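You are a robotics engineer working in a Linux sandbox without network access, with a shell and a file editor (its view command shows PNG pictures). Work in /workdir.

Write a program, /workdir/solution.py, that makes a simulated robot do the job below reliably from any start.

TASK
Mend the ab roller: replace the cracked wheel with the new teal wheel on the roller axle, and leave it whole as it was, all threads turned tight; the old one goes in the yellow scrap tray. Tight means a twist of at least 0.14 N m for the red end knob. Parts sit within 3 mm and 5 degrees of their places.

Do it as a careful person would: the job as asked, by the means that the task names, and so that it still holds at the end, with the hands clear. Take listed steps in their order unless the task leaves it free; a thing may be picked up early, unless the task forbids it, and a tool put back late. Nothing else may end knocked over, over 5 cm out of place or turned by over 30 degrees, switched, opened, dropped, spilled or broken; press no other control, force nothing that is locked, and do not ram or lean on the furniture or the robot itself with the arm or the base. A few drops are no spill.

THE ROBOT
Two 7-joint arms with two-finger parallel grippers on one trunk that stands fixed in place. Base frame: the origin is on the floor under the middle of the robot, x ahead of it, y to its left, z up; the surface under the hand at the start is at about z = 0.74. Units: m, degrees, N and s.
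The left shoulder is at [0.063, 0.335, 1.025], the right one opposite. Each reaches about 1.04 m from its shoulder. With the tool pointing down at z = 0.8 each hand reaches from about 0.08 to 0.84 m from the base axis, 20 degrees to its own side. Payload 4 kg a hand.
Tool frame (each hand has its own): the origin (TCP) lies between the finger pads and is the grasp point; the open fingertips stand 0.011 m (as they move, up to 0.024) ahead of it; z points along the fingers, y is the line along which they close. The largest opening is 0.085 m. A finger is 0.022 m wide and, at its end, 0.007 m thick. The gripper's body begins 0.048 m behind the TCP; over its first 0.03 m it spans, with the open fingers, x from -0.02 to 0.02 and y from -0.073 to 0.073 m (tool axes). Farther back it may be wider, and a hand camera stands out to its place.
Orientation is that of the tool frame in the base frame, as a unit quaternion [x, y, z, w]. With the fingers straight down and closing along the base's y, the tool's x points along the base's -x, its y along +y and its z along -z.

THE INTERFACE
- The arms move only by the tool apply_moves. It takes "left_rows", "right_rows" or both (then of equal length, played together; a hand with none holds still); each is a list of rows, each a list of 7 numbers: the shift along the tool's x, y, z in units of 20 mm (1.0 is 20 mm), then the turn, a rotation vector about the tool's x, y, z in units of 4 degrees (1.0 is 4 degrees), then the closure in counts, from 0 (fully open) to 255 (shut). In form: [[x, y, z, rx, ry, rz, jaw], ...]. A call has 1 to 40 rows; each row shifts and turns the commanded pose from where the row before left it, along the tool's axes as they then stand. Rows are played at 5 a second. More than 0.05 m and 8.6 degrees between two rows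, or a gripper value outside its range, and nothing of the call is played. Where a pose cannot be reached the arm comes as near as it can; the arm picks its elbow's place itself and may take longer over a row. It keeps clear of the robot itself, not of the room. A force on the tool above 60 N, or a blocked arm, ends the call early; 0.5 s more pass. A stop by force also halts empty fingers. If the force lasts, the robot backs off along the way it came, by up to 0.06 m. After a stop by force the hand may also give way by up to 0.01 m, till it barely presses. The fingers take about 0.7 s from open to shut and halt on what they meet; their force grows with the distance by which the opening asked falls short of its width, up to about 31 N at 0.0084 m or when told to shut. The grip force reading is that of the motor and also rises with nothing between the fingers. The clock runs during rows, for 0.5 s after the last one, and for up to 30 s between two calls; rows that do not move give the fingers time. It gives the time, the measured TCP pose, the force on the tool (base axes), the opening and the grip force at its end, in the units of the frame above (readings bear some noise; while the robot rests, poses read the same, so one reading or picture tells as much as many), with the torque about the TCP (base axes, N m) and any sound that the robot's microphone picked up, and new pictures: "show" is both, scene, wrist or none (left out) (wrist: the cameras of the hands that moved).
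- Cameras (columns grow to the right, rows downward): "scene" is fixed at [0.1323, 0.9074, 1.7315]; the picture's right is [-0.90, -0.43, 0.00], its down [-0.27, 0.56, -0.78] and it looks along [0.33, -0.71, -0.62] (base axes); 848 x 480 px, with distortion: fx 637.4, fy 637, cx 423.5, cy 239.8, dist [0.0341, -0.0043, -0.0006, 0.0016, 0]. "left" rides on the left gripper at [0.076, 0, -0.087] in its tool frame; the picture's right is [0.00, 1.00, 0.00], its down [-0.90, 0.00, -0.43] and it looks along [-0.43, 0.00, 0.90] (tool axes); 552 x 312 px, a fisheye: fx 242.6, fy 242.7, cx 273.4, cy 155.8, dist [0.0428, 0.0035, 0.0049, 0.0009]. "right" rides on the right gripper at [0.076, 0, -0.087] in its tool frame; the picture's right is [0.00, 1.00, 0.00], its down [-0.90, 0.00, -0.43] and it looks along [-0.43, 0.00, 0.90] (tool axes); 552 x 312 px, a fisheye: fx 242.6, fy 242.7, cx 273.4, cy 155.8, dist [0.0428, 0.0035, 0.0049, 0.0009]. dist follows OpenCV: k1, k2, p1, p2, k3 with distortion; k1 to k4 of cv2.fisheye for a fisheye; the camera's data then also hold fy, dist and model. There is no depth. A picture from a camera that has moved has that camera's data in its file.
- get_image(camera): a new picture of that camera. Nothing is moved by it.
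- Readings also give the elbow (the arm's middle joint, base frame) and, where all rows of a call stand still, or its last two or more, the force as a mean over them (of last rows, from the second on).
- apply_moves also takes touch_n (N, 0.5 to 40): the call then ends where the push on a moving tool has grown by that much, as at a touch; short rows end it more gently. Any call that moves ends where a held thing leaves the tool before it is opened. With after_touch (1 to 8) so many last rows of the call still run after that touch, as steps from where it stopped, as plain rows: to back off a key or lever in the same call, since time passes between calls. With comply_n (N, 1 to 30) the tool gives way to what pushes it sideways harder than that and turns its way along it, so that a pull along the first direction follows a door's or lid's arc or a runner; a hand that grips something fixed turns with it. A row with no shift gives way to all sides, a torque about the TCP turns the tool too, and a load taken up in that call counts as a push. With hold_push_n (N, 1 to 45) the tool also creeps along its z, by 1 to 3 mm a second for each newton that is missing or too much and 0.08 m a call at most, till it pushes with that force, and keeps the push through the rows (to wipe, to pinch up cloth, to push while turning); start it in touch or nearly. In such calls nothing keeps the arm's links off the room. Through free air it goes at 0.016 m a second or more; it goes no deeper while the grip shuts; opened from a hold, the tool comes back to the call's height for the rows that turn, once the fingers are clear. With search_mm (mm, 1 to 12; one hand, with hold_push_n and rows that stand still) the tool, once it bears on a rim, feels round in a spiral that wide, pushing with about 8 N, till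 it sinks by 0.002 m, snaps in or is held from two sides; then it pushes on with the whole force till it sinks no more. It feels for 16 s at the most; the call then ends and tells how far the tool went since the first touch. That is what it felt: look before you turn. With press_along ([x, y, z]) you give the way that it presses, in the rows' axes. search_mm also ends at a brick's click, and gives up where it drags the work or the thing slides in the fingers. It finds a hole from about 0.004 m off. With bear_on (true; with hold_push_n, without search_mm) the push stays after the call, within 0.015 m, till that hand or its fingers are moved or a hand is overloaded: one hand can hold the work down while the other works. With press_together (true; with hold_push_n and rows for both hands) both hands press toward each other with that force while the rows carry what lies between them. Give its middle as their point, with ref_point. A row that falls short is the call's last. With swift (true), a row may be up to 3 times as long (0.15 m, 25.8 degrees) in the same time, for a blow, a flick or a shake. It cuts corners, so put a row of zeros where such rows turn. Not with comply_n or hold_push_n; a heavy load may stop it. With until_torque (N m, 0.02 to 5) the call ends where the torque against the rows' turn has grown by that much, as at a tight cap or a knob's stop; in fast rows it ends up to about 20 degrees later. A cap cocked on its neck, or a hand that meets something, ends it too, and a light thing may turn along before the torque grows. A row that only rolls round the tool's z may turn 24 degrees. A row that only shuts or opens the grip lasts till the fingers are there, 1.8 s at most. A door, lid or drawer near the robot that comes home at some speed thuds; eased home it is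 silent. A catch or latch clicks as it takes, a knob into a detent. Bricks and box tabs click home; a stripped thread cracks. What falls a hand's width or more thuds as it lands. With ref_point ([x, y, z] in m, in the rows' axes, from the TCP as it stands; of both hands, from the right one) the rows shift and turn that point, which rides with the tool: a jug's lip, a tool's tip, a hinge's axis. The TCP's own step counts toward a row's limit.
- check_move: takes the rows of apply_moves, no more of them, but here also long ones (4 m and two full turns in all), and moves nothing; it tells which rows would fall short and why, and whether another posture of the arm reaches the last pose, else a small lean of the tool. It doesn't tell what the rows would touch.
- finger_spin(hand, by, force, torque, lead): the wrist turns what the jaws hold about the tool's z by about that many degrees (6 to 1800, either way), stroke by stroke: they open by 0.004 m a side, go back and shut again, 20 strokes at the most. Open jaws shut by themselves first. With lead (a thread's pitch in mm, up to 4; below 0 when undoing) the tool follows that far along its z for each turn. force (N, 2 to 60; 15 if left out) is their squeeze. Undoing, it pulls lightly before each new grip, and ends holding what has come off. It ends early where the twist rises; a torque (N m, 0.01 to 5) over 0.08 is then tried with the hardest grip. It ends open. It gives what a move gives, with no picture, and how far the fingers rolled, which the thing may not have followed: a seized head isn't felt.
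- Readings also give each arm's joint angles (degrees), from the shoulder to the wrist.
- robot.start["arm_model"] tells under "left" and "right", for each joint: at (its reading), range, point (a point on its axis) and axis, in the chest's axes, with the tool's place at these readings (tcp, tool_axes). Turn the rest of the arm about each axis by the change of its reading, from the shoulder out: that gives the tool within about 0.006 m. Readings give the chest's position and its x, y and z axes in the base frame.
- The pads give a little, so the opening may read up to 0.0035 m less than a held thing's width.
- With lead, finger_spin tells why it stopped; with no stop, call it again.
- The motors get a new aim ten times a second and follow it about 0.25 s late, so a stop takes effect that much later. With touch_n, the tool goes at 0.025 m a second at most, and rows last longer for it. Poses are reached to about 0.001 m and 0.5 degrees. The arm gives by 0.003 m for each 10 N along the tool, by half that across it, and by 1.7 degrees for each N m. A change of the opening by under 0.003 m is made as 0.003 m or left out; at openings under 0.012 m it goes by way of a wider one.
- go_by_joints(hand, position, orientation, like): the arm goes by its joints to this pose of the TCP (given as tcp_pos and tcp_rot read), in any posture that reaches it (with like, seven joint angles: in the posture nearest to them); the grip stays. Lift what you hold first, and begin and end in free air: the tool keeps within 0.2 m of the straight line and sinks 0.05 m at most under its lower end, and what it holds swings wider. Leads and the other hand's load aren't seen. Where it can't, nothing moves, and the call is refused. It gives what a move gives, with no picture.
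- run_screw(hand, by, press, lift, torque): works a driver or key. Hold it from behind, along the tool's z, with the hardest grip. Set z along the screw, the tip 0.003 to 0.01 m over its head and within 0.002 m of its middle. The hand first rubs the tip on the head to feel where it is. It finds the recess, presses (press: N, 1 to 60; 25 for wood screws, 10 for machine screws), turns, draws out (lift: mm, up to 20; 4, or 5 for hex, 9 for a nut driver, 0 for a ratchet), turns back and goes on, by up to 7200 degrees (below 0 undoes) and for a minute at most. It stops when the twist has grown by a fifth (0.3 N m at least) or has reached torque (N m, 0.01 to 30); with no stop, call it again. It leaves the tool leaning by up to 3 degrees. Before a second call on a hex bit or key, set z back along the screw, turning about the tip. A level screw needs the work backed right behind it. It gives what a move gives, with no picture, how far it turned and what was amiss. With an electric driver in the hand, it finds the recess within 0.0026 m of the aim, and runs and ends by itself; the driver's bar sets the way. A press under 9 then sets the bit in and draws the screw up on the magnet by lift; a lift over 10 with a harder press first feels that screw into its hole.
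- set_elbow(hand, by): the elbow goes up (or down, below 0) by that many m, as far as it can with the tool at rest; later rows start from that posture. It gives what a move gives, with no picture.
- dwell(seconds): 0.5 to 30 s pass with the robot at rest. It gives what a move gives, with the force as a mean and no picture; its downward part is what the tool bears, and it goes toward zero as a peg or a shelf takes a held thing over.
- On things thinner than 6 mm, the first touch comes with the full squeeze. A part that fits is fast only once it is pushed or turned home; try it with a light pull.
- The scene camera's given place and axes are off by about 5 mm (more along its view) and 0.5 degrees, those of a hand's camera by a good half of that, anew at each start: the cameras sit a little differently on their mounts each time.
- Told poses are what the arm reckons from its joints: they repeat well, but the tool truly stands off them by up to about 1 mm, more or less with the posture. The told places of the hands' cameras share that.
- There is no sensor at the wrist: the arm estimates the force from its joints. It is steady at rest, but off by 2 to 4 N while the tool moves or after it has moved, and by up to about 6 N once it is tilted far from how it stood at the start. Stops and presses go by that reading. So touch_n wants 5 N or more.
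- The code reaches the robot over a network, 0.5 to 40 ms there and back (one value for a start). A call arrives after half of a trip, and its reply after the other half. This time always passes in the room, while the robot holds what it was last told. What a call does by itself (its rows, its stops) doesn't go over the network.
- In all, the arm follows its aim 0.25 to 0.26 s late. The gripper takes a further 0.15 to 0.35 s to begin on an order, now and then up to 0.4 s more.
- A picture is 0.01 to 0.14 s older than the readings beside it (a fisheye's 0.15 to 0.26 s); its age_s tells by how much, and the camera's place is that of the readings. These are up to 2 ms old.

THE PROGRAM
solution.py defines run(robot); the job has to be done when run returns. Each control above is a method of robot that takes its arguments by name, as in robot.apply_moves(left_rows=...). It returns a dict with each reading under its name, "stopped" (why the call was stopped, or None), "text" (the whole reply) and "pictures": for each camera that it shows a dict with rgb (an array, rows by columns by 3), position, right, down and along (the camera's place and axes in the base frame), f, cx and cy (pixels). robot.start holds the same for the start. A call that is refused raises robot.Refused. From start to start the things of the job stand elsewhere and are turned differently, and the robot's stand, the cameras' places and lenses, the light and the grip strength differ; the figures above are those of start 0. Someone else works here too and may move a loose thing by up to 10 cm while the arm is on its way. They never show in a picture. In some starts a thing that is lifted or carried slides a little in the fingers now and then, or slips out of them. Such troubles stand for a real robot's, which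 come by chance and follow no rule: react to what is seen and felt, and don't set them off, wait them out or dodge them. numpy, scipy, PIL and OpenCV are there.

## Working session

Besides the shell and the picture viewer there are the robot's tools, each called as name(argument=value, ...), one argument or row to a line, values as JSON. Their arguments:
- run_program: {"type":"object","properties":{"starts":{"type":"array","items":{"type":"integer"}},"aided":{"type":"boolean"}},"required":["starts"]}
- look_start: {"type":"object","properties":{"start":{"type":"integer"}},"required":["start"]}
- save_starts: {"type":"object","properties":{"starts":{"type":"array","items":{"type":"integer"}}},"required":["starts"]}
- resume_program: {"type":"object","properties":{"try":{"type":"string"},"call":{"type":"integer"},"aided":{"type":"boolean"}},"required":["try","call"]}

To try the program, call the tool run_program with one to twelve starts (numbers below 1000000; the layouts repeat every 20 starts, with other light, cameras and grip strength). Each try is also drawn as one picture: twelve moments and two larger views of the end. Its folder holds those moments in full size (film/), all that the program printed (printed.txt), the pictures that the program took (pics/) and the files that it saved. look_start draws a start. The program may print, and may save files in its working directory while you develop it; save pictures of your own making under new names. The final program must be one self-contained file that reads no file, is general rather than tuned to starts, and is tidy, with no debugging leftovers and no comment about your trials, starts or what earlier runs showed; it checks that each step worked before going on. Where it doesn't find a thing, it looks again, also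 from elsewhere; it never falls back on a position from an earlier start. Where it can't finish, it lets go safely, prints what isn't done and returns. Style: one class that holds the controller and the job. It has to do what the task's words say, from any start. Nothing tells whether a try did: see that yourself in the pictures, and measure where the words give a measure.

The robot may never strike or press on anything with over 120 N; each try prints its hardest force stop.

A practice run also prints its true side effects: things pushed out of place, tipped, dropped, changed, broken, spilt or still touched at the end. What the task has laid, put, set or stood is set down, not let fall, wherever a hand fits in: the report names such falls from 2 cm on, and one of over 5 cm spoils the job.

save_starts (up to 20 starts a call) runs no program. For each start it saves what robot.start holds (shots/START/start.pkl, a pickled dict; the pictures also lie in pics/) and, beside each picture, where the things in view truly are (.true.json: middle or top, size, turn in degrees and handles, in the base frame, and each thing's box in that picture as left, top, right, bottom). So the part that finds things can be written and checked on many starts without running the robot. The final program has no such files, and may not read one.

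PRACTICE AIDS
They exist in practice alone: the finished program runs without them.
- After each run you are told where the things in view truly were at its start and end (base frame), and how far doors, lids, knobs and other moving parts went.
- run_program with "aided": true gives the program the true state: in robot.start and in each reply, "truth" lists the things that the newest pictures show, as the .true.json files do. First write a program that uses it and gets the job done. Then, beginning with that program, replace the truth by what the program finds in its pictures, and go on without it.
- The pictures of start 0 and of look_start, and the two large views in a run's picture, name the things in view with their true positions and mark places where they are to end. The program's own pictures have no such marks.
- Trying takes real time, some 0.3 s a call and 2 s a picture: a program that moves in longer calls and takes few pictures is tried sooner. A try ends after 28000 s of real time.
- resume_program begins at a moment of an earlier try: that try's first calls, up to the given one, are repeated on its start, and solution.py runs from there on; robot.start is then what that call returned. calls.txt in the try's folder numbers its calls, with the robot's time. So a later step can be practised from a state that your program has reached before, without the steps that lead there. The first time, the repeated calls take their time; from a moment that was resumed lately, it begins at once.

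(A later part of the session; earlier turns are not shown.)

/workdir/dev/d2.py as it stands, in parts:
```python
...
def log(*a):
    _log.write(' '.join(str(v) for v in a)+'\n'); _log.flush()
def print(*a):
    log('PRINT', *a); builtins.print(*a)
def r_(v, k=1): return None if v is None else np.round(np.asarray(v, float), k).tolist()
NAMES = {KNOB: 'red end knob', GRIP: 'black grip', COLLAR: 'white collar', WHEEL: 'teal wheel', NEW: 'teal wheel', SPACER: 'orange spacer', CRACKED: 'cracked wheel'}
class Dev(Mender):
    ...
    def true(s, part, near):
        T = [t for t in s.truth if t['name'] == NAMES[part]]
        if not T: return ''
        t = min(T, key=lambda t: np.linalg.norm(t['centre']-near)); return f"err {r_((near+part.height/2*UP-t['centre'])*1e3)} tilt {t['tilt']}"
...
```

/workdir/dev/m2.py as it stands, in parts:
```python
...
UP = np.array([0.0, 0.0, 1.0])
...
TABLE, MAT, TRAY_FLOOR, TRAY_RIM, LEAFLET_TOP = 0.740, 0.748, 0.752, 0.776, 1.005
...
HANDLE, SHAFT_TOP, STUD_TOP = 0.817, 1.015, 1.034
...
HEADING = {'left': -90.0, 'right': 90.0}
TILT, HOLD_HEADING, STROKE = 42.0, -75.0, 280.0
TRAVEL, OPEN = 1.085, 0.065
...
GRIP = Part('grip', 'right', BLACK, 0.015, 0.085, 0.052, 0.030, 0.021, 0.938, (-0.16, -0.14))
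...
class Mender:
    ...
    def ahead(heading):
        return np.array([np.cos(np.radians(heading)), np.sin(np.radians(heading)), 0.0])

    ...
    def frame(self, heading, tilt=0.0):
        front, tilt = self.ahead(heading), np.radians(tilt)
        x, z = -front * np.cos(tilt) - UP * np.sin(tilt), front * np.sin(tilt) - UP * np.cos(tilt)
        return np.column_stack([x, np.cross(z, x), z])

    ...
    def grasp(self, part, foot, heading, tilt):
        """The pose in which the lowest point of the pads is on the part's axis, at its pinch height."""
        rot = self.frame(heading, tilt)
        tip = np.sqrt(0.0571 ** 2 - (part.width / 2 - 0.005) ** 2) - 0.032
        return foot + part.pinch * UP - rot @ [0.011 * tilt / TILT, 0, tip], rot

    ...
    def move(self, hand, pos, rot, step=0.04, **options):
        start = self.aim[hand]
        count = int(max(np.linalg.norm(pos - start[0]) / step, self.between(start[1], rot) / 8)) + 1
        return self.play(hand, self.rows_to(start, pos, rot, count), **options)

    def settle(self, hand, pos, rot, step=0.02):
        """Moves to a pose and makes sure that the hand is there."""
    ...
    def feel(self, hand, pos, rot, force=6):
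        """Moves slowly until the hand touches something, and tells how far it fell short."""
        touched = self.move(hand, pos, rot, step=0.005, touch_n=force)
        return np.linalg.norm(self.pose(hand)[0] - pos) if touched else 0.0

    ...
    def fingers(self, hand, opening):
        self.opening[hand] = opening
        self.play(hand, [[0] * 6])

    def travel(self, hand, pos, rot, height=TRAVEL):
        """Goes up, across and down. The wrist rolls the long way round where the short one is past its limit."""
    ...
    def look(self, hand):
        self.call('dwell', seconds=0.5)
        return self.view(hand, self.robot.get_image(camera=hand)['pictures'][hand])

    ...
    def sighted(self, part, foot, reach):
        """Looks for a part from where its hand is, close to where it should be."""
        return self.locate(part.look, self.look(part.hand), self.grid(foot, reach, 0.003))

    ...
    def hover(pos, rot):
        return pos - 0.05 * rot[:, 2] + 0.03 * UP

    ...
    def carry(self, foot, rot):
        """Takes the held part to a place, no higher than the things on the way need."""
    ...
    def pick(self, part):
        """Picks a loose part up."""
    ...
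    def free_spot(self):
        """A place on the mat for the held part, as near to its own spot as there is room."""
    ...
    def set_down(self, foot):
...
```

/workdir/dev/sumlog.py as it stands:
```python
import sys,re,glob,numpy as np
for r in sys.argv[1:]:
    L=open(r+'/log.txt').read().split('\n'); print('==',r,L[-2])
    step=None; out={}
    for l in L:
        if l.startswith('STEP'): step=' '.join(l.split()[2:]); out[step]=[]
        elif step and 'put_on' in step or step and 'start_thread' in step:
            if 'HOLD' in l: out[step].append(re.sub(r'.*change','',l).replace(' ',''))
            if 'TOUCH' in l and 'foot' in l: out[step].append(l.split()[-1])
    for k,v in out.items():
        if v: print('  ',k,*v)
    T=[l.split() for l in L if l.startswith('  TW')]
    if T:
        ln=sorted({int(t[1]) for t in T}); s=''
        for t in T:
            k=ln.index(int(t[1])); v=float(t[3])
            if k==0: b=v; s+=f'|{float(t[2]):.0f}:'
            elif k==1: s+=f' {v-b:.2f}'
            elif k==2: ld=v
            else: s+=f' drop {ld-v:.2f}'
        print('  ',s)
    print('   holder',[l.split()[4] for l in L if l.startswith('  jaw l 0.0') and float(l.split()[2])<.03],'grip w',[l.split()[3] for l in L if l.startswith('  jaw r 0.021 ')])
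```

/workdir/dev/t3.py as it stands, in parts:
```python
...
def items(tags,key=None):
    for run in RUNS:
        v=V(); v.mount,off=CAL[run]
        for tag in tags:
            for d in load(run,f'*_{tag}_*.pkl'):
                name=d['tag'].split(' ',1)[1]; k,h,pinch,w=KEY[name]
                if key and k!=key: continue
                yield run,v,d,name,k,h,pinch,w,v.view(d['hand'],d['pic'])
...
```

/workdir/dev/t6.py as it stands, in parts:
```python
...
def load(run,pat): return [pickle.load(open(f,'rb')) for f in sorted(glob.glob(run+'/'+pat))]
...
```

View /workdir/runs/013_start26/film.png

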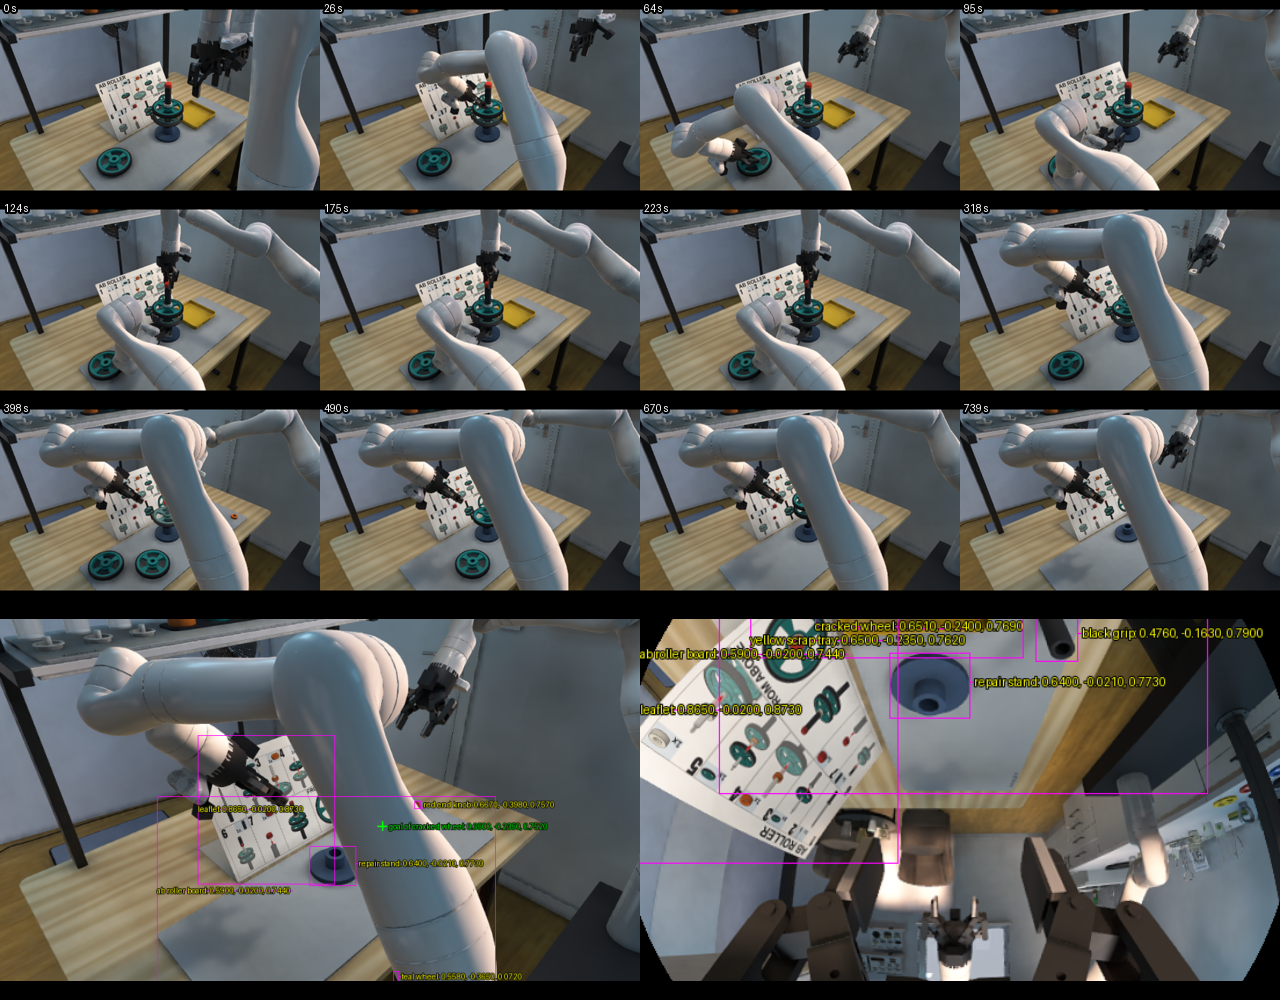

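```bash
cd /workdir/runs; grep -h "HOLD grip" 012_start*/log.txt 013_start*/log.txt | sed 's/  HOLD grip change//' | head -40; python3 ../dev/sumlog.py 013_start* | grep -E "==|\|2240|drop|grip put_on|holder" | sed -E 's/.*\|1960/|1960/' | cut -c1-170
```

```text
 [1.0, 1.5, -2.2] tilt 42.0 share 0.68 err [0.4, 2.5, -2.3] tilt 0
 [0.8, -0.0, -1.3] tilt 42.0 share 0.8 err [0.9, 1.4, -1.5] tilt 0
 [0.9, 0.2, -1.3] tilt 42.0 share 0.73 err [1.4, -0.7, -1.8] tilt 0
 [1.3, 0.6, -2.1] tilt 42.0 share 0.77 err [1.2, 0.3, -2.2] tilt 0
 [0.6, 1.2, -1.9] tilt 42.0 share 0.7 err [-0.9, 0.5, -1.8] tilt 0
 [-0.2, 0.5, -3.1] tilt 42.0 share 0.8 err [0.0, -1.0, -1.8] tilt 0
 [0.9, 1.0, -1.9] tilt 42.0 share 0.74 err [0.5, 1.6, -1.5] tilt 0
 [0.4, 0.5, -1.6] tilt 42.0 share 0.75 err [0.4, -0.1, -1.1] tilt 1
 [0.5, -0.7, -1.8] tilt 42.0 share 0.66 err [1.3, -1.5, -1.5] tilt 0
 [0.3, 1.4, -2.5] tilt 42.0 share 0.82 err [0.8, 1.0, -2.5] tilt 0
 [-1.2, -2.0, -2.5] tilt 44.7 share 0.63 err [-0.6, -3.9, -2.6] tilt 0
 [-1.3, 0.5, -1.6] tilt 42.0 share 0.8 err [-0.6, -1.2, -1.3] tilt 0
 [0.8, 1.2, -2.2] tilt 42.0 share 0.56 err [0.8, 0.5, -2.1] tilt 0
 [0.7, 0.6, -1.3] tilt 42.0 share 0.71 err [0.9, -0.8, -1.4] tilt 0
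 [0.8, -1.9, -2.6] tilt 42.0 share 0.64 err [1.0, -1.5, -1.9] tilt 1
 [1.1, 0.7, -3.4] tilt 42.0 share 0.75 err [0.6, 0.4, -1.6] tilt 1
 [0.2, 1.4, -1.7] tilt 42.0 share 0.73 err [0.6, 0.3, -1.8] tilt 0
 [-0.2, 1.7, -1.7] tilt 42.0 share 0.88 err [0.4, -0.2, -2.2] tilt 1
 [0.5, -4.8, -1.8] tilt 42.0 share 0.46 err [-0.0, -4.5, -2.3] tilt 0
 [0.2, 0.4, -1.8] tilt 42.0 share 0.79 err [0.2, 0.6, -1.4] tilt 0
 [1.4, -11.9, -0.9] tilt 42.0 share 0.46 err [0.9, -12.5, -0.5] tilt 0
 [0.6, 0.4, -1.1] tilt 35.6 share 0.69 err [-0.6, 0.1, -1.4] tilt 0
 [-0.3, -0.7, 3.0] tilt 35.6 share 0.56 err [0.2, -5.0, 1.9] tilt 7
 [0.4, 0.9, -0.4] tilt 32.2 share 0.53 err [-0.1, -4.6, 1.2] tilt 6
 [0.0, 0.0, 0.0] tilt 32.2 share 0.36 err [-0.2, -7.4, 1.5] tilt 7
 [0.0, 0.0, 0.0] tilt 32.2 share 0.34 err [0.2, -6.9, 1.7] tilt 7
 [0.0, 0.0, 0.0] tilt 32.2 share 0.36 err [-0.4, -7.1, 1.8] tilt 7
 [0.0, 0.0, 0.0] tilt 32.2 share 0.36 err [-0.1, -7.6, 1.6] tilt 7
 [0.0, 0.0, 0.0] tilt 32.2 share 0.33 err [0.0, -7.2, 1.9] tilt 7
 [0.0, 0.0, 0.0] tilt 32.2 share 0.35 err [-0.4, -7.4, 1.9] tilt 8
 [0.0, 0.0, 0.0] tilt 32.2 share 0.35 err [0.5, -7.2, 1.1] tilt 7
 [0.0, 0.0, 0.0] tilt 32.2 share 0.37 err [0.0, -7.5, 1.2] tilt 7
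 [0.0, 0.0, 0.0] tilt 32.2 share 0.36 err [-0.5, -7.3, 1.2] tilt 7
 [0.2, 3.2, -2.3] tilt 42.0 share 0.73 err [-0.6, 4.4, -2.6] tilt 0
 [0.1, 1.1, -1.8] tilt 42.0 share 0.8 err [0.2, 2.8, -2.4] tilt 0
 [0.0, 1.0, -1.6] tilt 42.0 share 0.67 err [0.2, 2.0, -1.5] tilt 0
 [0.0, 2.1, -4.3] tilt 42.0 share 0.86 err [0.6, 2.6, -1.0] tilt 3
 [0.3, 2.3, -2.3] tilt 42.0 share 0.73 err [-0.4, 3.3, -2.2] tilt 0
 [0.1, 0.7, -1.1] tilt 42.0 share 0.87 err [0.1, 2.2, -1.5] tilt 0
 [0.1, 2.1, -1.9] tilt 42.0 share 0.68 err [0.4, 1.7, -2.2] tilt 0
== 013_start20 END 851.1
   grip put_on [0.3,1.4,-2.5]tilt42.0share0.82err[0.8,1.0,-2.5]tilt0 1.0125 1.0126 1.0128 1.0128 1.0125 1.0123 1.0160 0.9359
|1960: 0.07 0.07 0.05 0.08 0.01 0.30 drop 0.24|2170: 0.29 drop 0.24
   holder ['29.7', '19.4'] grip w ['0.0283', '0.0252']
== 013_start21 END 801.3
   grip put_on [-1.3,0.5,-1.6]tilt42.0share0.8err[-0.6,-1.2,-1.3]tilt0 1.0126 0.9363
|1960: 0.14 0.17 drop 0.01|2030: -0.03 -0.05 0.14 0.07 0.35 drop 0.35|2205: 0.57 drop 0.48
   holder ['30.7', '30.3'] grip w ['0.0288', '0.0253']
== 013_start22 END 821.6
   grip put_on [0.7,0.6,-1.3]tilt42.0share0.71err[0.9,-0.8,-1.4]tilt0 1.0128 0.9364
|1960: -0.07 0.05 -0.07 0.02 0.08 0.30 drop 0.38|2170: 0.56 drop 0.30
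   holder ['32.5', '19.5'] grip w ['0.0289', '0.0248']
== 013_start23 END 824.8
   grip put_on [1.1,0.7,-3.4]tilt42.0share0.75err[0.6,0.4,-1.6]tilt1 1.0123 0.9364
|1960: 0.09 0.05 0.07 -0.03 -0.04 0.21 drop 0.38|2170: 0.23 drop 0.39
   holder ['37.5', '22.5'] grip w ['0.0287', '0.0249']
== 013_start24 END 817.0
   grip put_on [-0.2,1.7,-1.7]tilt42.0share0.88err[0.4,-0.2,-2.2]tilt1 1.0126 1.0127 1.0127 1.0127 1.0127 1.0130 1.0163 1.0126 1.0163 1.0123 0.9360
|1960: 0.05 0.01 0.03 0.01 0.12 0.32 drop 0.36|2170: 0.06 0.22 drop 0.27
   holder ['25.8', '20.2'] grip w ['0.0293', '0.0256']
== 013_start25 END 862.9
   grip put_on [0.2,0.4,-1.8]tilt42.0share0.79err[0.2,0.6,-1.4]tilt0 1.0130 1.0131 1.0131 0.9360
|1960: 0.07 0.07 0.01 0.14 0.14 0.25 drop 0.27|2170: 0.38 drop 0.12|2205: 0.26 drop 0.14|2240: 0.28 drop 0.19|2275: 0.24 drop 0.26
   holder ['44.6', '18.0'] grip w ['0.0288', '0.0248']
== 013_start26 END 738.6
   grip put_on [0.6,0.4,-1.1]tilt35.6share0.69err[-0.6,0.1,-1.4]tilt0 1.0134 1.0131 0.9951 0.9951 [-0.3,-0.7,3.0]tilt35.6share0.56err[0.2,-5.0,1.9]tilt7 [0.4,0.9,-0.4]til
   holder ['29.1'] grip w ['0.0288', '0.0248']
== 013_start27 END 792.0
   grip put_on [0.1,1.1,-1.8]tilt42.0share0.8err[0.2,2.8,-2.4]tilt0 1.0127 0.9361
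|1960: 0.09 0.10 0.06 0.11 0.12 0.28 drop 0.29|2170: 0.14 0.28 drop 0.29
   holder ['29.7', '20.6'] grip w ['0.0287', '0.0252']
== 013_start28 END 802.3
   grip put_on [0.0,2.1,-4.3]tilt42.0share0.86err[0.6,2.6,-1.0]tilt3 1.0143 1.0146 0.9376
|1960: -0.02 -0.07 -0.11 -0.12 -0.21 0.08 0.32 drop 0.51|2205: 0.29 drop 0.45
   holder ['31.9', '24.4'] grip w ['0.0288', '0.0248']
== 013_start29 END 809.1
   grip put_on [0.1,0.7,-1.1]tilt42.0share0.87err[0.1,2.2,-1.5]tilt0 1.0127 0.9363
|1960: 0.12 -0.02 0.04 0.05 0.09 0.32 drop 0.39|2170: 0.26 drop 0.25
   holder ['34.6', '20.6'] grip w ['0.0284', '0.0252']
== 013_start30 END 823.8
   grip put_on [-0.4,1.0,-2.2]tilt42.0share0.77err[0.3,1.3,-2.0]tilt1 1.0129 1.0132 1.0133 1.0131 1.0128 0.9363
|1960: -0.01 0.10 0.01 0.05 0.16 0.21 drop 0.34|2170: 0.40 drop 0.41
   holder ['25.8', '20.5'] grip w ['0.0289', '0.0255']
== 013_start31 END 821.8
   grip put_on [0.4,0.3,-1.5]tilt42.0share0.84err[0.2,-1.9,-1.7]tilt1 1.0129 0.9365
|1960: 0.03 0.04 -0.02 0.02 0.08 0.10 0.32 drop 0.42|2205: 0.22 drop 0.27
   holder ['32.5', '19.9'] grip w ['0.0289', '0.0248']
```

```bash
cd /workdir; cat dev/t6.py; cat dev/ov.py; cat dev/mont.py
```

```text
import sys; sys.path.insert(0,'/workdir/dev')
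import pickle,glob,time,collections,importlib
import numpy as np, cv2
import m2; from m2 import *
RUNS=sorted(glob.glob('/workdir/runs/01[01]_start*')); CAL=pickle.load(open('/tmp/cal.pkl','rb'))
def load(run,pat): return [pickle.load(open(f,'rb')) for f in sorted(glob.glob(run+'/'+pat))]
PART={'new teal wheel':NEW,'upper teal wheel':WHEEL,'cracked wheel':CRACKED,'red end knob':KNOB,'orange spacer':SPACER,'white collar':COLLAR,'black grip':GRIP}
class R: start=pickle.load(open('/workdir/shots/0/start.pkl','rb'))
def make(run):
    m=Mender(R); m.mount=CAL[run][0]; T=load(run,'002_survey.pkl')[0]['T']
    m.origin=np.array(T['roller axle']['centre'])*[1,1,0]; m.tray=np.r_[T['scrap']['top'][:2],.752]
    m.axle={h:m.origin+[*CAL[run][1][h],0] for h in HEADING}; return m
def info(m,look,view,foot):
    foot=m.grid(foot,.003,.0015); sc=m.score(look,view,foot); f=foot[sc.argmax()]
    x,sh=m.fit(look,[view],lambda x:(f+[*x,0],UP),[.01,.01]); f=f+[*x,0]
    p,n,s=m.outline(look,*m.to_camera(view,f),48); rgb,ins=m.colours(view,p-.003*n); hsv=cv2.cvtColor(rgb[None],cv2.COLOR_RGB2HSV)[0][s&ins]
    if not len(hsv): return [0]*5,f
    return [sc.max(),sh,m.coloured(rgb,look.hue,look.saturation)[s&ins].sum()/s.sum(),np.median((hsv[:,0]+30)%360-30),np.median(hsv[:,1])],f
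if __name__=='__main__':
    S=collections.defaultdict(list)
    for run in RUNS:
        m=make(run)
        for tag in('hover','near','parked','onaxle','seated'):
            for d in load(run,f'*_{tag}_*.pkl'):
                name=d['tag'].split(' ',1)[1]; p=PART[name]; t=d['T'][name]; foot=np.array(t['centre'])-p.height/2*UP
                if np.linalg.norm((foot-d['pose'][0])@d['pose'][1]*[0,1,0])>.01 or (run.endswith('t11') and len(S)>0 and d['T']['roller axle']['tilt']>5): continue
                S[p.name.split()[-1] if p is not CRACKED else 'cracked',{'parked':'hover','seated':'onaxle'}.get(tag,tag)].append(info(m,p.look,m.view(d['hand'],d['pic']),foot)[0])
        for d in load(run,'*_end.pkl'):
            if run.endswith('t11'): continue
            for p in (WHEEL,GRIP,KNOB): S[p.name.split()[-1],'end'].append(info(m,p.look,m.view(d['hand'],d['pic']),m.seat(p))[0])
    print('score share colour hue sat: min | max')
    for k in sorted(S):
        a=np.array(S[k]); print(k,len(a),np.round(a.min(0),2).tolist(),np.round(a.max(0)[3:],2).tolist())
import sys; sys.path.insert(0,'/workdir/dev')
import numpy as np, cv2
def overlay(v, look, view, rgb, foot, axis, sc=4, pad=18, size=(440,440)):
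    pts,nn,seen=v.outline(look,*v.to_camera(view,foot,axis),64); pts=pts[seen]
    fx,fy,cx,cy,*k=view.lens; off=np.hypot(pts[:,0],pts[:,1]); a=np.arctan2(off,pts[:,2]); s=a*np.polyval([*k[::-1],1],a*a)/off
    uv=np.c_[cx+fx*s*pts[:,0],cy+fy*s*pts[:,1]]; c=(uv.min(0)+uv.max(0))/2; sc=min(size)/(np.ptp(uv,axis=0).max()+2*pad)
    M=np.array([[sc,0,size[0]/2-sc*c[0]],[0,sc,size[1]/2-sc*c[1]]]); im=cv2.warpAffine(rgb,M,size,flags=cv2.INTER_CUBIC)
    for p in uv: cv2.circle(im,tuple(int(round(t)) for t in M@[*p,1]),1,(0,255,0),-1)
    return im
def sheet(ims,cols,f='/tmp/m.png'):
    ims=ims+[ims[0]*0]*(-len(ims)%cols)
    cv2.imwrite(f,np.vstack([np.hstack(ims[i:i+cols]) for i in range(0,len(ims),cols)])[...,::-1])
import sys, pickle, numpy as np
from PIL import Image
def load(f):
    if f.endswith('.pkl'): return Image.fromarray(pickle.load(open(f,'rb'))['pic']['rgb'])
    return Image.open(f).convert('RGB')
# usage: mont.py out cols scale file[:l,t,r,b] ...
out, cols, sc = sys.argv[1], int(sys.argv[2]), float(sys.argv[3])
ims=[]
for a in sys.argv[4:]:
    f,*c=a.split(':'); im=load(f)
    if c: im=im.crop([int(v) for v in c[0].split(',')])
    s=float(c[1]) if len(c)>1 else sc
    ims.append(im.resize((int(im.width*s),int(im.height*s)),Image.BICUBIC))
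w=max(i.width for i in ims); h=max(i.height for i in ims)
M=Image.new('RGB',(w*cols,h*((len(ims)+cols-1)//cols)))
for k,i in enumerate(ims): M.paste(i,((k%cols)*w,(k//cols)*h))
M.save(out)
```

```bash
cd /workdir/runs; python3 ../dev/mont.py /tmp/m.png 3 1.0 013_start26/06[134]_*.pkl 013_start24/*measure_hold-measure_hold_grip.pkl 013_start28/*measure_hold-measure_hold_grip.pkl | head; ls 013_start24/*grip.pkl; grep -n "" 013_start24/calls.txt | sed -n '380,384p' | cut -c1-200
```

```text
013_start24/024_follow_stand-follow_stand_grip.pkl
013_start24/025_measure_hold-measure_hold_grip.pkl
013_start24/026_sighted-set_down_grip.pkl
013_start24/060_sighted-pick_grip.pkl
013_start24/061_sighted-pick_grip.pkl
013_start24/062_follow_stand-follow_stand_grip.pkl
013_start24/063_measure_hold-measure_hold_grip.pkl
380:380 554.3 s dwell
381:381 554.3 s get_image
382:382 556.1 s apply_moves
383:383 556.8 s apply_moves
384:384 557.5 s apply_moves
```

View /tmp/m.png

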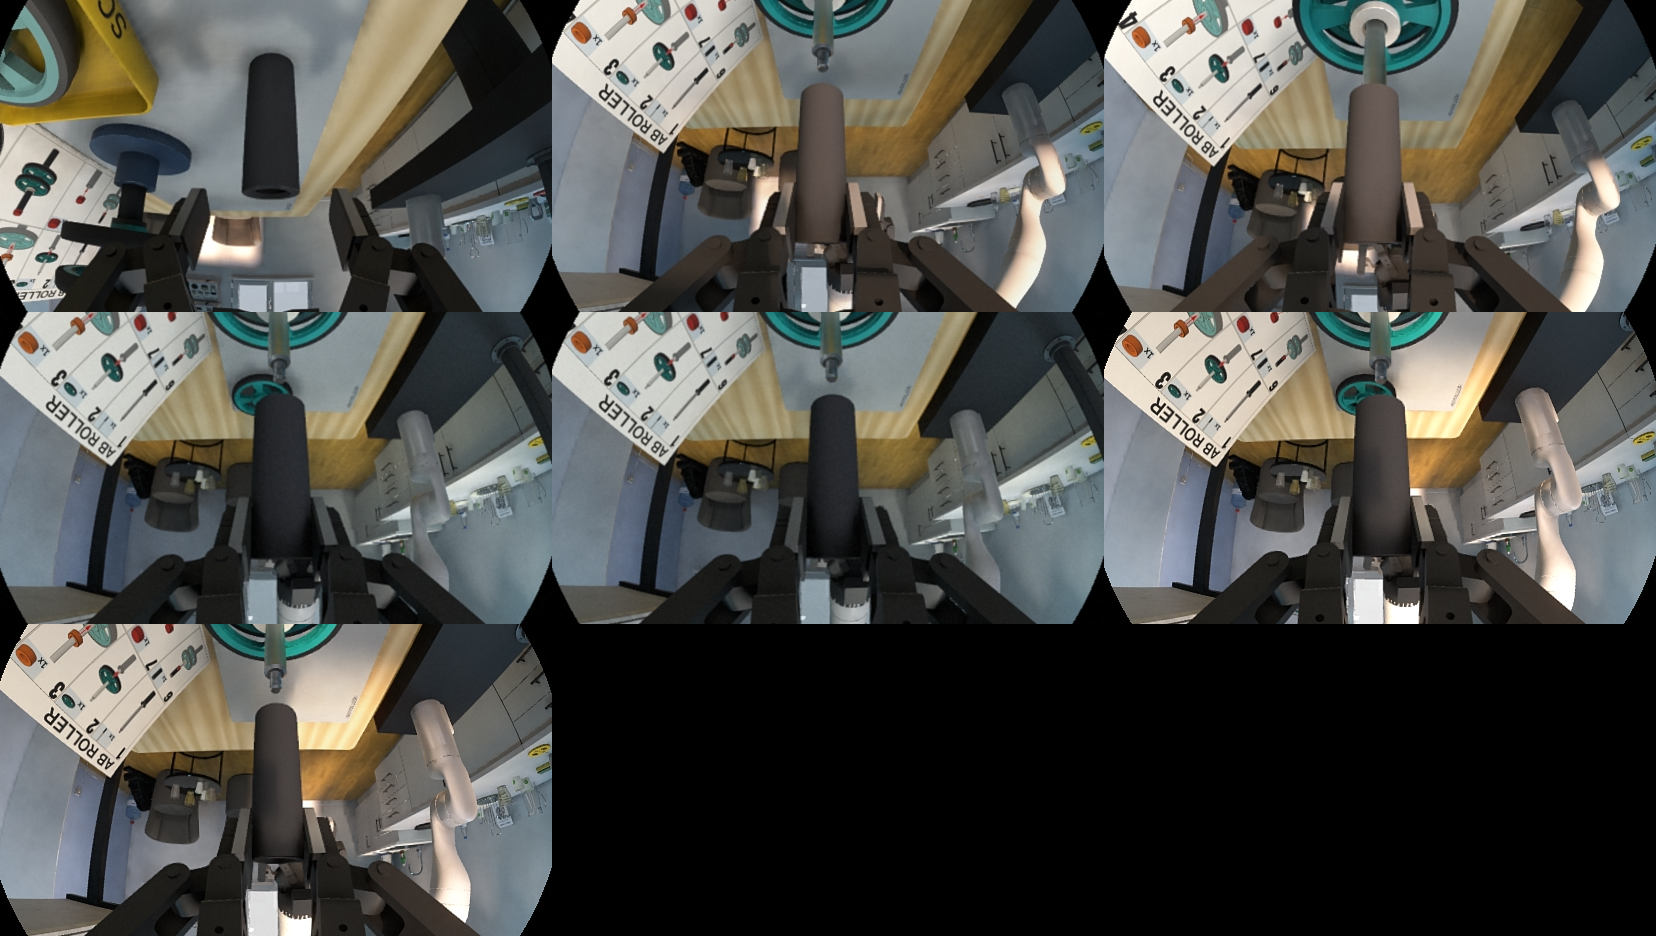

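```bash
cd /workdir/runs; grep STEP 013_start24/log.txt | tail -4; t=$(grep "STEP.*grip put_on" 013_start24/log.txt | cut -d' ' -f2); grep " $t s" 013_start24/calls.txt
cat > /workdir/dev/x1.py <<'E'
def restore(m, f):
    d = pickle.load(open(f, 'rb'))
    m.mount, m.axle, m.origin, m.tray = d['mount'], d['axle'], d['origin'], d['tray']
    P = {p.name: p for p in NAMES}; m.place = {P[k]: v for k, v in d['place'].items()}
    m.stack = [p for p in NAMES if p not in m.place]; m.stand = {h: m.axle[h] + MAT*UP for h in HEADING}
    m.opening = {h: OPEN for h in HEADING}
def run(robot):
    m = Dev(robot); restore(m, '/workdir/runs/013_start24/060_sighted-pick_grip.pkl'); m.cur = GRIP
    target, rot = m.grasp(GRIP, m.place[GRIP], 90, TILT)
    m.travel('right', m.hover(target, rot), rot)
    foot = m.sighted(GRIP, m.place[GRIP], 0.015); target, rot = m.grasp(GRIP, foot, 90, TILT)
    m.settle('right', target, rot); m.look('right')
    for w in (.031, .030, .029, .028, .027, .026, .025, .024, .023, .021):
        m.fingers('right', w); a = m.state['right_width'], m.state['right_gripper_force']; m.look('right')
        print(w, a, m.state['right_width'], m.state['right_gripper_force'])
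        m.fingers('right', .045)
E
cd /workdir; cat dev/m2.py dev/d2.py dev/x1.py > solution.py
```

```text
STEP 532.4 collar put_on
STEP 567.1 grip put_on
STEP 624.1 end knob start_thread
STEP 687.8 end knob tighten
389 567.1 s apply_moves
390 567.1 s check_move
```

resume_program(
  try="013_start24",
  call=389,
  aided=true,
)

```text
start 24: the program ran to its end; ended at 611 s after 49 calls; force stops 0; side effects: none; picture: runs/014_start24/film.png
truly, at the start (base frame, m): teal wheel middle [0.414, 0.105, 0.765], turned -171.0 degrees; orange spacer middle [0.49, -0.12, 0.885], turned -90.0 degrees; teal wheel middle [0.49, -0.12, 0.909], turned -90.0 degrees; white collar middle [0.49, -0.12, 0.932], turned -90.0 degrees; black grip middle [0.49, -0.12, 0.98], turned -90.0 degrees; red end knob middle [0.49, -0.12, 1.033], turned -90.0 degrees; cracked wheel middle [0.49, -0.12, 0.861], turned -90.0 degrees; scrap top [0.5, -0.335, 0.752], turned -90.0 degrees; roller axle middle [0.49, -0.12, 0.894], turned -90.0 degrees; yellow scrap tray middle [0.5, -0.335, 0.762], turned -90.0 degrees; repair stand middle [0.49, -0.12, 0.773], turned -90.0 degrees; ab roller board middle [0.44, -0.12, 0.744], turned -90.0 degrees
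truly, at the end (base frame, m): teal wheel middle [0.49, -0.12, 0.861], turned -170.0 degrees; orange spacer middle [0.49, -0.12, 0.885], turned -88.0 degrees; teal wheel middle [0.491, -0.12, 0.909], turned -89.0 degrees; white collar middle [0.491, -0.12, 0.932], turned -88.0 degrees; black grip middle [0.33, -0.258, 0.79], turned -87.0 degrees; red end knob middle [0.519, -0.494, 0.757], turned 88.0 degrees; cracked wheel middle [0.503, -0.339, 0.769], turned -87.0 degrees; scrap top [0.5, -0.335, 0.752], turned -90.0 degrees; yellow scrap tray middle [0.5, -0.335, 0.762], turned -90.0 degrees; ab roller board middle [0.44, -0.12, 0.744], turned -90.0 degrees; roller axle middle [0.49, -0.121, 0.894], turned -86.0 degrees; repair stand middle [0.49, -0.12, 0.773], turned -90.0 degrees; leaflet middle [0.715, -0.12, 0.873], turned -90.0 degrees
0.031 (0.0312, 0.0) 0.0312 0.0
0.03 (0.0304, 0.1) 0.0304 0.1
0.029 (0.0293, 0.0) 0.0293 0.0
0.028 (0.0288, 1.5) 0.0288 0.8
0.027 (0.028, 2.2) 0.028 2.6
0.026 (0.0272, 3.4) 0.0272 3.7
0.025 (0.0272, 4.1) 0.0272 4.5
0.024 (0.0265, 6.4) 0.0265 5.6
0.023 (0.0265, 7.5) 0.0265 7.2
0.021 (0.0256, 11.7) 0.0256 11.8
```

```bash
cd /workdir; python3 - <<'E'
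s=open('dev/x1.py').read(); s=s[:s.index('def run')]
open('dev/x0.py','w').write(s)
open('dev/x1.py','w').write('''
def run(robot):
    m = Dev(robot); restore(m, '/workdir/runs/013_start24/060_sighted-pick_grip.pkl'); m.cur = GRIP
    m.gripping = lambda part: True
    T = lambda n: [t for t in m.truth if t['name'] == n][0]
    for shut in (.026, .024, .0225):
        m.close_on = lambda part: m.fingers('right', shut)
        m.pick(GRIP); rot = m.frame(90, TILT)
        m.carry(m.axle['right'] + (STUD_TOP + 0.025) * UP, rot); m.look('right')
        print('shut', shut, m.state['right_width'], m.state['right_gripper_force'], m.true(GRIP, m.foot()), 'axle', r_((m.axle['right'] - T('roller axle')['centre'])*1e3))
        for nudge in [(0,0),(0,.7),(0,-.7),(1,0),(-1,0),(0,1.4),(0,-1.4),(2,0),(-2,0)]:
            base = m.axle['right'] + np.array(nudge)/1000 @ [m.ahead(90), rot[:, 1]] - rot @ m.offset
            m.settle('right', base + (SHAFT_TOP + 0.006) * UP, rot)
            short = m.feel('right', base + (SHAFT_TOP - 0.012) * UP, rot); w = m.state['right_width']
            m.move('right', base + (SHAFT_TOP + 0.006) * UP, rot, step=.005); m.look('right')
            print('  ', nudge, round(short*1e3, 1), w, m.true(GRIP, m.foot()))
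        m.move('right', base + (STUD_TOP + 0.025) * UP, rot, step=.01)
        m.set_down(m.free_spot())
''')
E
cat dev/m2.py dev/d2.py dev/x0.py dev/x1.py > solution.py
```

```text
(no output)
```

resume_program(
  try="013_start24",
  call=389,
  aided=true,
)

```text
start 24: the program ran to its end; ended at 785 s after 233 calls; force stops 0; side effects: none; picture: runs/015_start24/film.png
truly, at the start (base frame, m): teal wheel middle [0.414, 0.105, 0.765], turned -171.0 degrees; orange spacer middle [0.49, -0.12, 0.885], turned -90.0 degrees; teal wheel middle [0.49, -0.12, 0.909], turned -90.0 degrees; white collar middle [0.49, -0.12, 0.932], turned -90.0 degrees; black grip middle [0.49, -0.12, 0.98], turned -90.0 degrees; red end knob middle [0.49, -0.12, 1.033], turned -90.0 degrees; cracked wheel middle [0.49, -0.12, 0.861], turned -90.0 degrees; scrap top [0.5, -0.335, 0.752], turned -90.0 degrees; roller axle middle [0.49, -0.12, 0.894], turned -90.0 degrees; yellow scrap tray middle [0.5, -0.335, 0.762], turned -90.0 degrees; repair stand middle [0.49, -0.12, 0.773], turned -90.0 degrees; ab roller board middle [0.44, -0.12, 0.744], turned -90.0 degrees
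truly, at the end (base frame, m): teal wheel middle [0.49, -0.12, 0.861], turned -170.0 degrees; orange spacer middle [0.49, -0.12, 0.885], turned -87.0 degrees; teal wheel middle [0.491, -0.12, 0.909], turned -89.0 degrees; white collar middle [0.491, -0.12, 0.932], turned -88.0 degrees; black grip middle [0.329, -0.26, 0.79], turned -90.0 degrees; red end knob middle [0.519, -0.494, 0.757], turned 88.0 degrees; cracked wheel middle [0.503, -0.339, 0.769], turned -87.0 degrees; scrap top [0.5, -0.335, 0.752], turned -90.0 degrees; yellow scrap tray middle [0.5, -0.335, 0.762], turned -90.0 degrees; roller axle middle [0.49, -0.12, 0.894], turned -86.0 degrees; ab roller board middle [0.44, -0.12, 0.744], turned -90.0 degrees; repair stand middle [0.49, -0.12, 0.773], turned -90.0 degrees; leaflet middle [0.715, -0.12, 0.873], turned -90.0 degrees
shut 0.026 0.0276 2.1 err [0.3, -1.5, 0.2] tilt 0 axle [0.5, -0.7, -894.0]
   (0, 0) 0.0 0.0276 err [0.4, -1.5, 0.1] tilt 0
   (0, 0.7) 0.0 0.0276 err [-0.5, -1.5, -0.6] tilt 0
   (0, -0.7) 0.0 0.0276 err [0.2, -1.4, 0.2] tilt 1
   (1, 0) 0.0 0.0276 err [0.0, -1.9, -0.6] tilt 1
   (-1, 0) 0.0 0.0276 err [0.5, -1.9, -0.3] tilt 0
   (0, 1.4) 11.6 0.0276 err [-0.2, -1.5, -0.1] tilt 0
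   (0, -1.4) 0.0 0.0276 err [-0.3, -0.8, -0.4] tilt 1
   (2, 0) 0.0 0.0276 err [-0.1, -0.7, -0.7] tilt 2
   (-2, 0) 0.0 0.0272 err [0.1, -2.2, -0.5] tilt 1
shut 0.024 0.0265 5.6 err [0.3, -1.9, -0.5] tilt 1 axle [0.5, -0.7, -894.0]
   (0, 0) 3.0 0.0265 err [-0.1, -1.6, -0.4] tilt 1
   (0, 0.7) 0.0 0.0265 err [-0.2, -1.7, -0.7] tilt 0
   (0, -0.7) 0.0 0.0284 err [0.2, -1.9, -0.4] tilt 0
   (1, 0) 0.0 0.0284 err [0.3, -1.5, -0.5] tilt 0
   (-1, 0) 0.0 0.0284 err [0.5, -1.9, -0.5] tilt 0
   (0, 1.4) 0.0 0.0284 err [-0.6, -1.0, -0.8] tilt 1
   (0, -1.4) 0.0 0.0284 err [-0.2, -1.2, -0.7] tilt 0
   (2, 0) 0.0 0.0284 err [0.2, -1.2, -0.1] tilt 0
   (-2, 0) 0.0 0.0284 err [0.2, -1.3, -0.8] tilt 0
shut 0.0225 0.0256 8.9 err [0.3, -1.9, -0.2] tilt 1 axle [0.5, -0.7, -894.0]
   (0, 0) 11.4 0.0256 err [-0.1, -1.6, -0.1] tilt 1
   (0, 0.7) 11.3 0.0256 err [-0.1, -1.6, -0.3] tilt 1
   (0, -0.7) 11.5 0.0256 err [0.2, -1.9, -0.3] tilt 1
   (1, 0) 11.5 0.0256 err [-0.1, -0.6, -0.2] tilt 4
   (-1, 0) 15.3 0.0256 err [0.2, -0.9, -0.7] tilt 4
   (0, 1.4) 11.3 0.0256 err [-0.5, -1.1, -0.9] tilt 4
   (0, -1.4) 10.8 0.0256 err [0.6, -1.0, -0.2] tilt 4
   (2, 0) 10.9 0.0256 err [0.1, -1.1, -0.7] tilt 4
   (-2, 0) 15.0 0.0256 err [0.4, -1.2, -1.1] tilt 3
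```

```bash
cd /workdir/runs
python3 - <<'E'
import re,glob,numpy as np,collections
S=collections.defaultdict(list)
for f in sorted(glob.glob('01[23]_start*/log.txt')):
    for l in open(f):
        m=re.match(r'  HOLD (.*) change (\[.*?\]) tilt (\S+) share (\S+) err (\[.*?\]) tilt (\S+)',l)
        if m and not (f.startswith('013_start26') and m[1]=='grip') and not(f.startswith('012_start11') and m[1]=='end knob'):
            c,e=np.array(eval(m[2])),np.array(eval(m[5])); true=c-e
            S[m[1]].append([*e,float(m[4])])
            if np.abs(true).max()>3 or float(m[6])>2 or float(m[3]) not in (42,0): print(f[:11],m[1],'true slide',true.round(1).tolist(),'err',e.tolist(),'tilt est',m[3],'true',m[6],'share',m[4])
for k,v in S.items():
    v=np.array(v); print(k,len(v),'mean',v.mean(0).round(2).tolist(),'sd',v.std(0).round(2).tolist(),'minshare',v[:,3].min())
E
```

```text
012_start4/ collar true slide [0.2, -0.7, -3.8] err [0.6, -0.8, -0.1] tilt est 42.0 true 1 share 0.9
013_start20 upper wheel true slide [-0.5, -1.2, -4.2] err [0.6, 1.3, -0.7] tilt est 42.0 true 0 share 0.9
013_start21 grip true slide [-0.6, 1.9, 0.1] err [-0.6, -3.9, -2.6] tilt est 44.7 true 0 share 0.63
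013_start23 spacer true slide [-0.1, -2.5, -1.8] err [0.9, 0.0, -0.7] tilt est 42.0 true 3 share 0.96
013_start25 new wheel true slide [-0.7, -0.1, -4.7] err [1.6, -0.2, 0.2] tilt est 42.0 true 1 share 0.9
013_start25 spacer true slide [0.7, -1.8, -2.5] err [-0.6, -0.8, -0.1] tilt est 39.0 true 4 share 0.96
013_start26 end knob true slide [0.4, -1.0, 0.2] err [0.4, 0.1, -1.3] tilt est 0 true 6 share 0.61
013_start28 grip true slide [-0.6, -0.5, -3.3] err [0.6, 2.6, -1.0] tilt est 42.0 true 3 share 0.86
grip 30 mean [0.39, 0.1, -1.84, 0.73] sd [0.6, 2.58, 0.43, 0.1] minshare 0.45
collar 32 mean [0.34, -0.27, 0.02, 0.93] sd [0.64, 0.97, 0.39, 0.03] minshare 0.87
upper wheel 32 mean [0.22, -0.13, -0.07, 0.89] sd [0.76, 0.7, 0.43, 0.05] minshare 0.64
spacer 32 mean [0.34, 0.19, -0.17, 0.96] sd [0.65, 1.02, 0.3, 0.03] minshare 0.89
cracked wheel 16 mean [0.36, 0.44, -0.32, 0.87] sd [0.47, 1.09, 0.29, 0.02] minshare 0.82
new wheel 15 mean [0.32, -0.11, 0.03, 0.89] sd [0.74, 0.72, 0.37, 0.01] minshare 0.88
end knob 29 mean [0.92, -0.18, -2.13, 0.67] sd [0.57, 0.89, 0.76, 0.06] minshare 0.52
```

```bash
cd /workdir/runs; grep -H '!!' 01[0-3]_start*/log.txt | cut -c1-170 | head -30; awk '/STEP.*cracked wheel scrap/{f=1} f' 013_start25/log.txt | cut -c1-130 | head -22
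```

```text
011_start11/log.txt:  !! 402.0 apply_moves stopped in row 7 (right hand): the force on the tool passed its limit at 80 N (the readings are from after the stop); the comma
011_start11/log.txt:  !! 589.4 apply_moves None {'heard': 'thud'}
011_start11/log.txt:  !! 633.9 apply_moves None {'heard': 'thud'}
011_start11/log.txt:  !! 647.5 apply_moves None {'heard': 'thud'}
012_start3/log.txt:  !! 456.1 apply_moves stopped in row 9 (left hand): the held thing left the tool; the commanded pose is now the measured one thud
013_start25/log.txt:  !! 403.9 apply_moves stopped in row 7 (right hand): the held thing left the tool; the commanded pose is now the measured one None
013_start26/log.txt:  !! 728.3 apply_moves None thud, thud, thud
013_start26/log.txt:  !! 730.4 apply_moves None thud, thud, thud, thud
STEP 388.3 cracked wheel scrap
  go r [0.4266, -0.3862, 1.085] err [0.1, -0.4, -0.3] 0.2 F [1.1, 2.0, -2.2] J [-17.0, 22.0, 27.0, 88.0, -39.0, 103.0, -43.0]  
  go r [0.59, -0.0346, 1.085] err [-0.0, -1.3, 1.1] 0.3 F [1.2, 2.3, -0.8] J [18.0, 33.0, 17.0, 69.0, -52.0, 80.0, -84.0]  
  go r [0.59, -0.0346, 0.9553] err [-0.3, -1.6, 0.1] 0.1 F [-2.0, 1.6, -3.0] J [18.0, 40.0, 15.0, 82.0, -58.0, 68.0, -68.0]  
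LOOK 36 396.3 left follow_stand-follow_stand_crackedwheel w 0.0643 axle ([0.59, 0.029, 0.894], -89.0)
  LOC drum 5625 [0.5917, 0.029, 0.748] share 0.84 score 0.67 
  go r [0.59, 0.0223, 0.9041] err [0.5, 0.2, 1.0] 0.2 F [-0.4, 1.3, -1.5] J [22.0, 45.0, 13.0, 82.0, -61.0, 60.0, -68.0]  
  go r [0.59, 0.0223, 0.9041] err [0.5, 0.1, 0.9] 0.1 F [-0.5, 1.2, -1.7] J [22.0, 45.0, 13.0, 82.0, -62.0, 60.0, -68.0]  
  go r [0.59, 0.0223, 0.9041] err [-0.1, 1.1, 0.4] 0.2 F [-0.3, 1.0, -0.7] J [22.0, 45.0, 13.0, 82.0, -62.0, 60.0, -68.0]  
  go r [0.59, 0.0223, 0.8921] err [-0.3, 0.4, -0.5] 0.1 F [0.6, 0.9, -2.3] J [22.0, 46.0, 12.0, 83.0, -62.0, 59.0, -66.0]  
  jaw r 0.033 0.042 37.5 [0.9, 0.5, -2.2]
  !! 403.9 apply_moves stopped in row 7 (right hand): the held thing left the tool; the commanded pose is now the measured one Non
PRINT cracked wheel: it slipped out of the fingers; trying again
  jaw r 0.065 0.0653 0.1 [0.7, 2.1, -3.4]
  go r [0.59, -0.0107, 0.9899] err [-0.1, -0.4, -0.8] 0.0 F [0.9, 1.0, -3.4] J [20.0, 38.0, 15.0, 78.0, -56.0, 69.0, -75.0]  
  go r [0.5899, -0.0111, 1.085] err [0.3, -0.8, -0.3] 0.1 F [-1.2, 1.0, -1.4] J [20.0, 34.0, 16.0, 68.0, -52.0, 79.0, -87.0]  
  go r [0.59, -0.0508, 1.085] err [-0.1, -0.7, 0.3] 0.1 F [1.9, 0.4, -2.3] J [16.0, 33.0, 16.0, 70.0, -52.0, 81.0, -83.0]  
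LOOK 37 409.6 right search_crackedwheel w 0.0653 axle ([0.59, 0.029, 0.894], -89.0)
  LOC ring 49 [0.5902, 0.0285, 0.844] share 0.94 score 0.61 err [0.2, -0.5, 0.0] tilt 0
  go r [0.59, -0.0346, 1.085] err [0.1, 0.3, 0.1] 0.1 F [0.5, 0.2, -1.5] J [18.0, 33.0, 16.0, 69.0, -52.0, 80.0, -85.0]  
  go r [0.59, -0.0346, 0.9553] err [0.4, 0.1, -0.1] 0.2 F [0.5, 2.7, -1.9] J [17.0, 40.0, 14.0, 82.0, -57.0, 67.0, -69.0]  
LOOK 38 412.6 left follow_stand-follow_stand_crackedwheel w 0.0643 axle ([0.59, 0.029, 0.894], -89.0)
```

```bash
cd /workdir/runs; grep -B7 -A8 '!! 456' 012_start3/log.txt | cut -c1-130; grep -il "slip\|left the tool" 0*/log.txt 0*/printed.txt 2>/dev/null | head -20
```

```text
  go l [0.57, 0.4348, 0.8211] err [0.7, 0.0, -0.2] 0.2 F [-1.7, 3.6, 2.0] J [-24.0, 58.0, 15.0, 72.0, -46.0, 84.0, -36.0]  
LOOK 41 447.5 left sighted-pick_newwheel w 0.0651 axle ([0.541, 0.079, 0.894], -88.0)
  LOC ring 9 [0.5701, 0.4279, 0.748] share 0.94 score 0.9 err [1.1, 0.9, 0.0] tilt 0
  go l [0.57, 0.4348, 0.7961] err [0.1, -0.4, 0.2] 0.3 F [-1.4, 4.4, 2.9] J [-24.0, 60.0, 14.0, 73.0, -46.0, 82.0, -34.0]  
  jaw l 0.033 0.0429 33.1 [-3.2, 4.4, 4.0]
  go l [0.57, 0.4348, 0.8161] err [0.1, 0.4, 0.1] 0.3 F [-1.6, 3.7, 0.6] J [-24.0, 58.0, 15.0, 73.0, -46.0, 83.0, -35.0]  
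  go l [0.5701, 0.4352, 1.1075] err [0.5, -0.2, -0.3] 0.2 F [-1.1, 5.3, -0.6] J [-25.0, 42.0, 16.0, 48.0, -46.0, 114.0, -61.0]  
  !! 456.1 apply_moves stopped in row 9 (left hand): the held thing left the tool; the commanded pose is now the measured one thud
PRINT new wheel: it slipped out of the fingers; trying again
  jaw l 0.065 0.0651 0.2 [-1.0, 4.8, 1.5]
  go l [0.5415, 0.1194, 1.1753] err [0.4, 0.5, -0.7] 0.2 F [-1.1, 2.7, 2.1] J [7.0, 23.0, 10.0, 68.0, -46.0, 91.0, -87.0]  
  go l [0.5416, 0.1611, 1.085] err [-0.8, -0.6, -0.6] 0.3 F [-1.0, 4.5, 2.5] J [2.0, 26.0, 10.0, 82.0, -46.0, 83.0, -72.0]  
LOOK 42 460.7 left search_newwheel w 0.0651 axle ([0.541, 0.079, 0.894], -89.0)
  LOC ring 49 [0.5421, 0.08, 0.844] share 0.95 score 0.66 err [2.1, 2.0, 0.0] tilt 0
STEP 460.7 spacer put_on
  go l [0.5016, 0.3011, 1.085] err [-0.6, 0.6, 0.2] 0.2 F [-1.3, 2.6, 1.6] J [-13.0, 25.0, 14.0, 83.0, -43.0, 95.0, -58.0]  
011_start11/log.txt
012_start3/log.txt
013_start25/log.txt
005_start16/printed.txt
012_start3/printed.txt
013_start25/printed.txt
```

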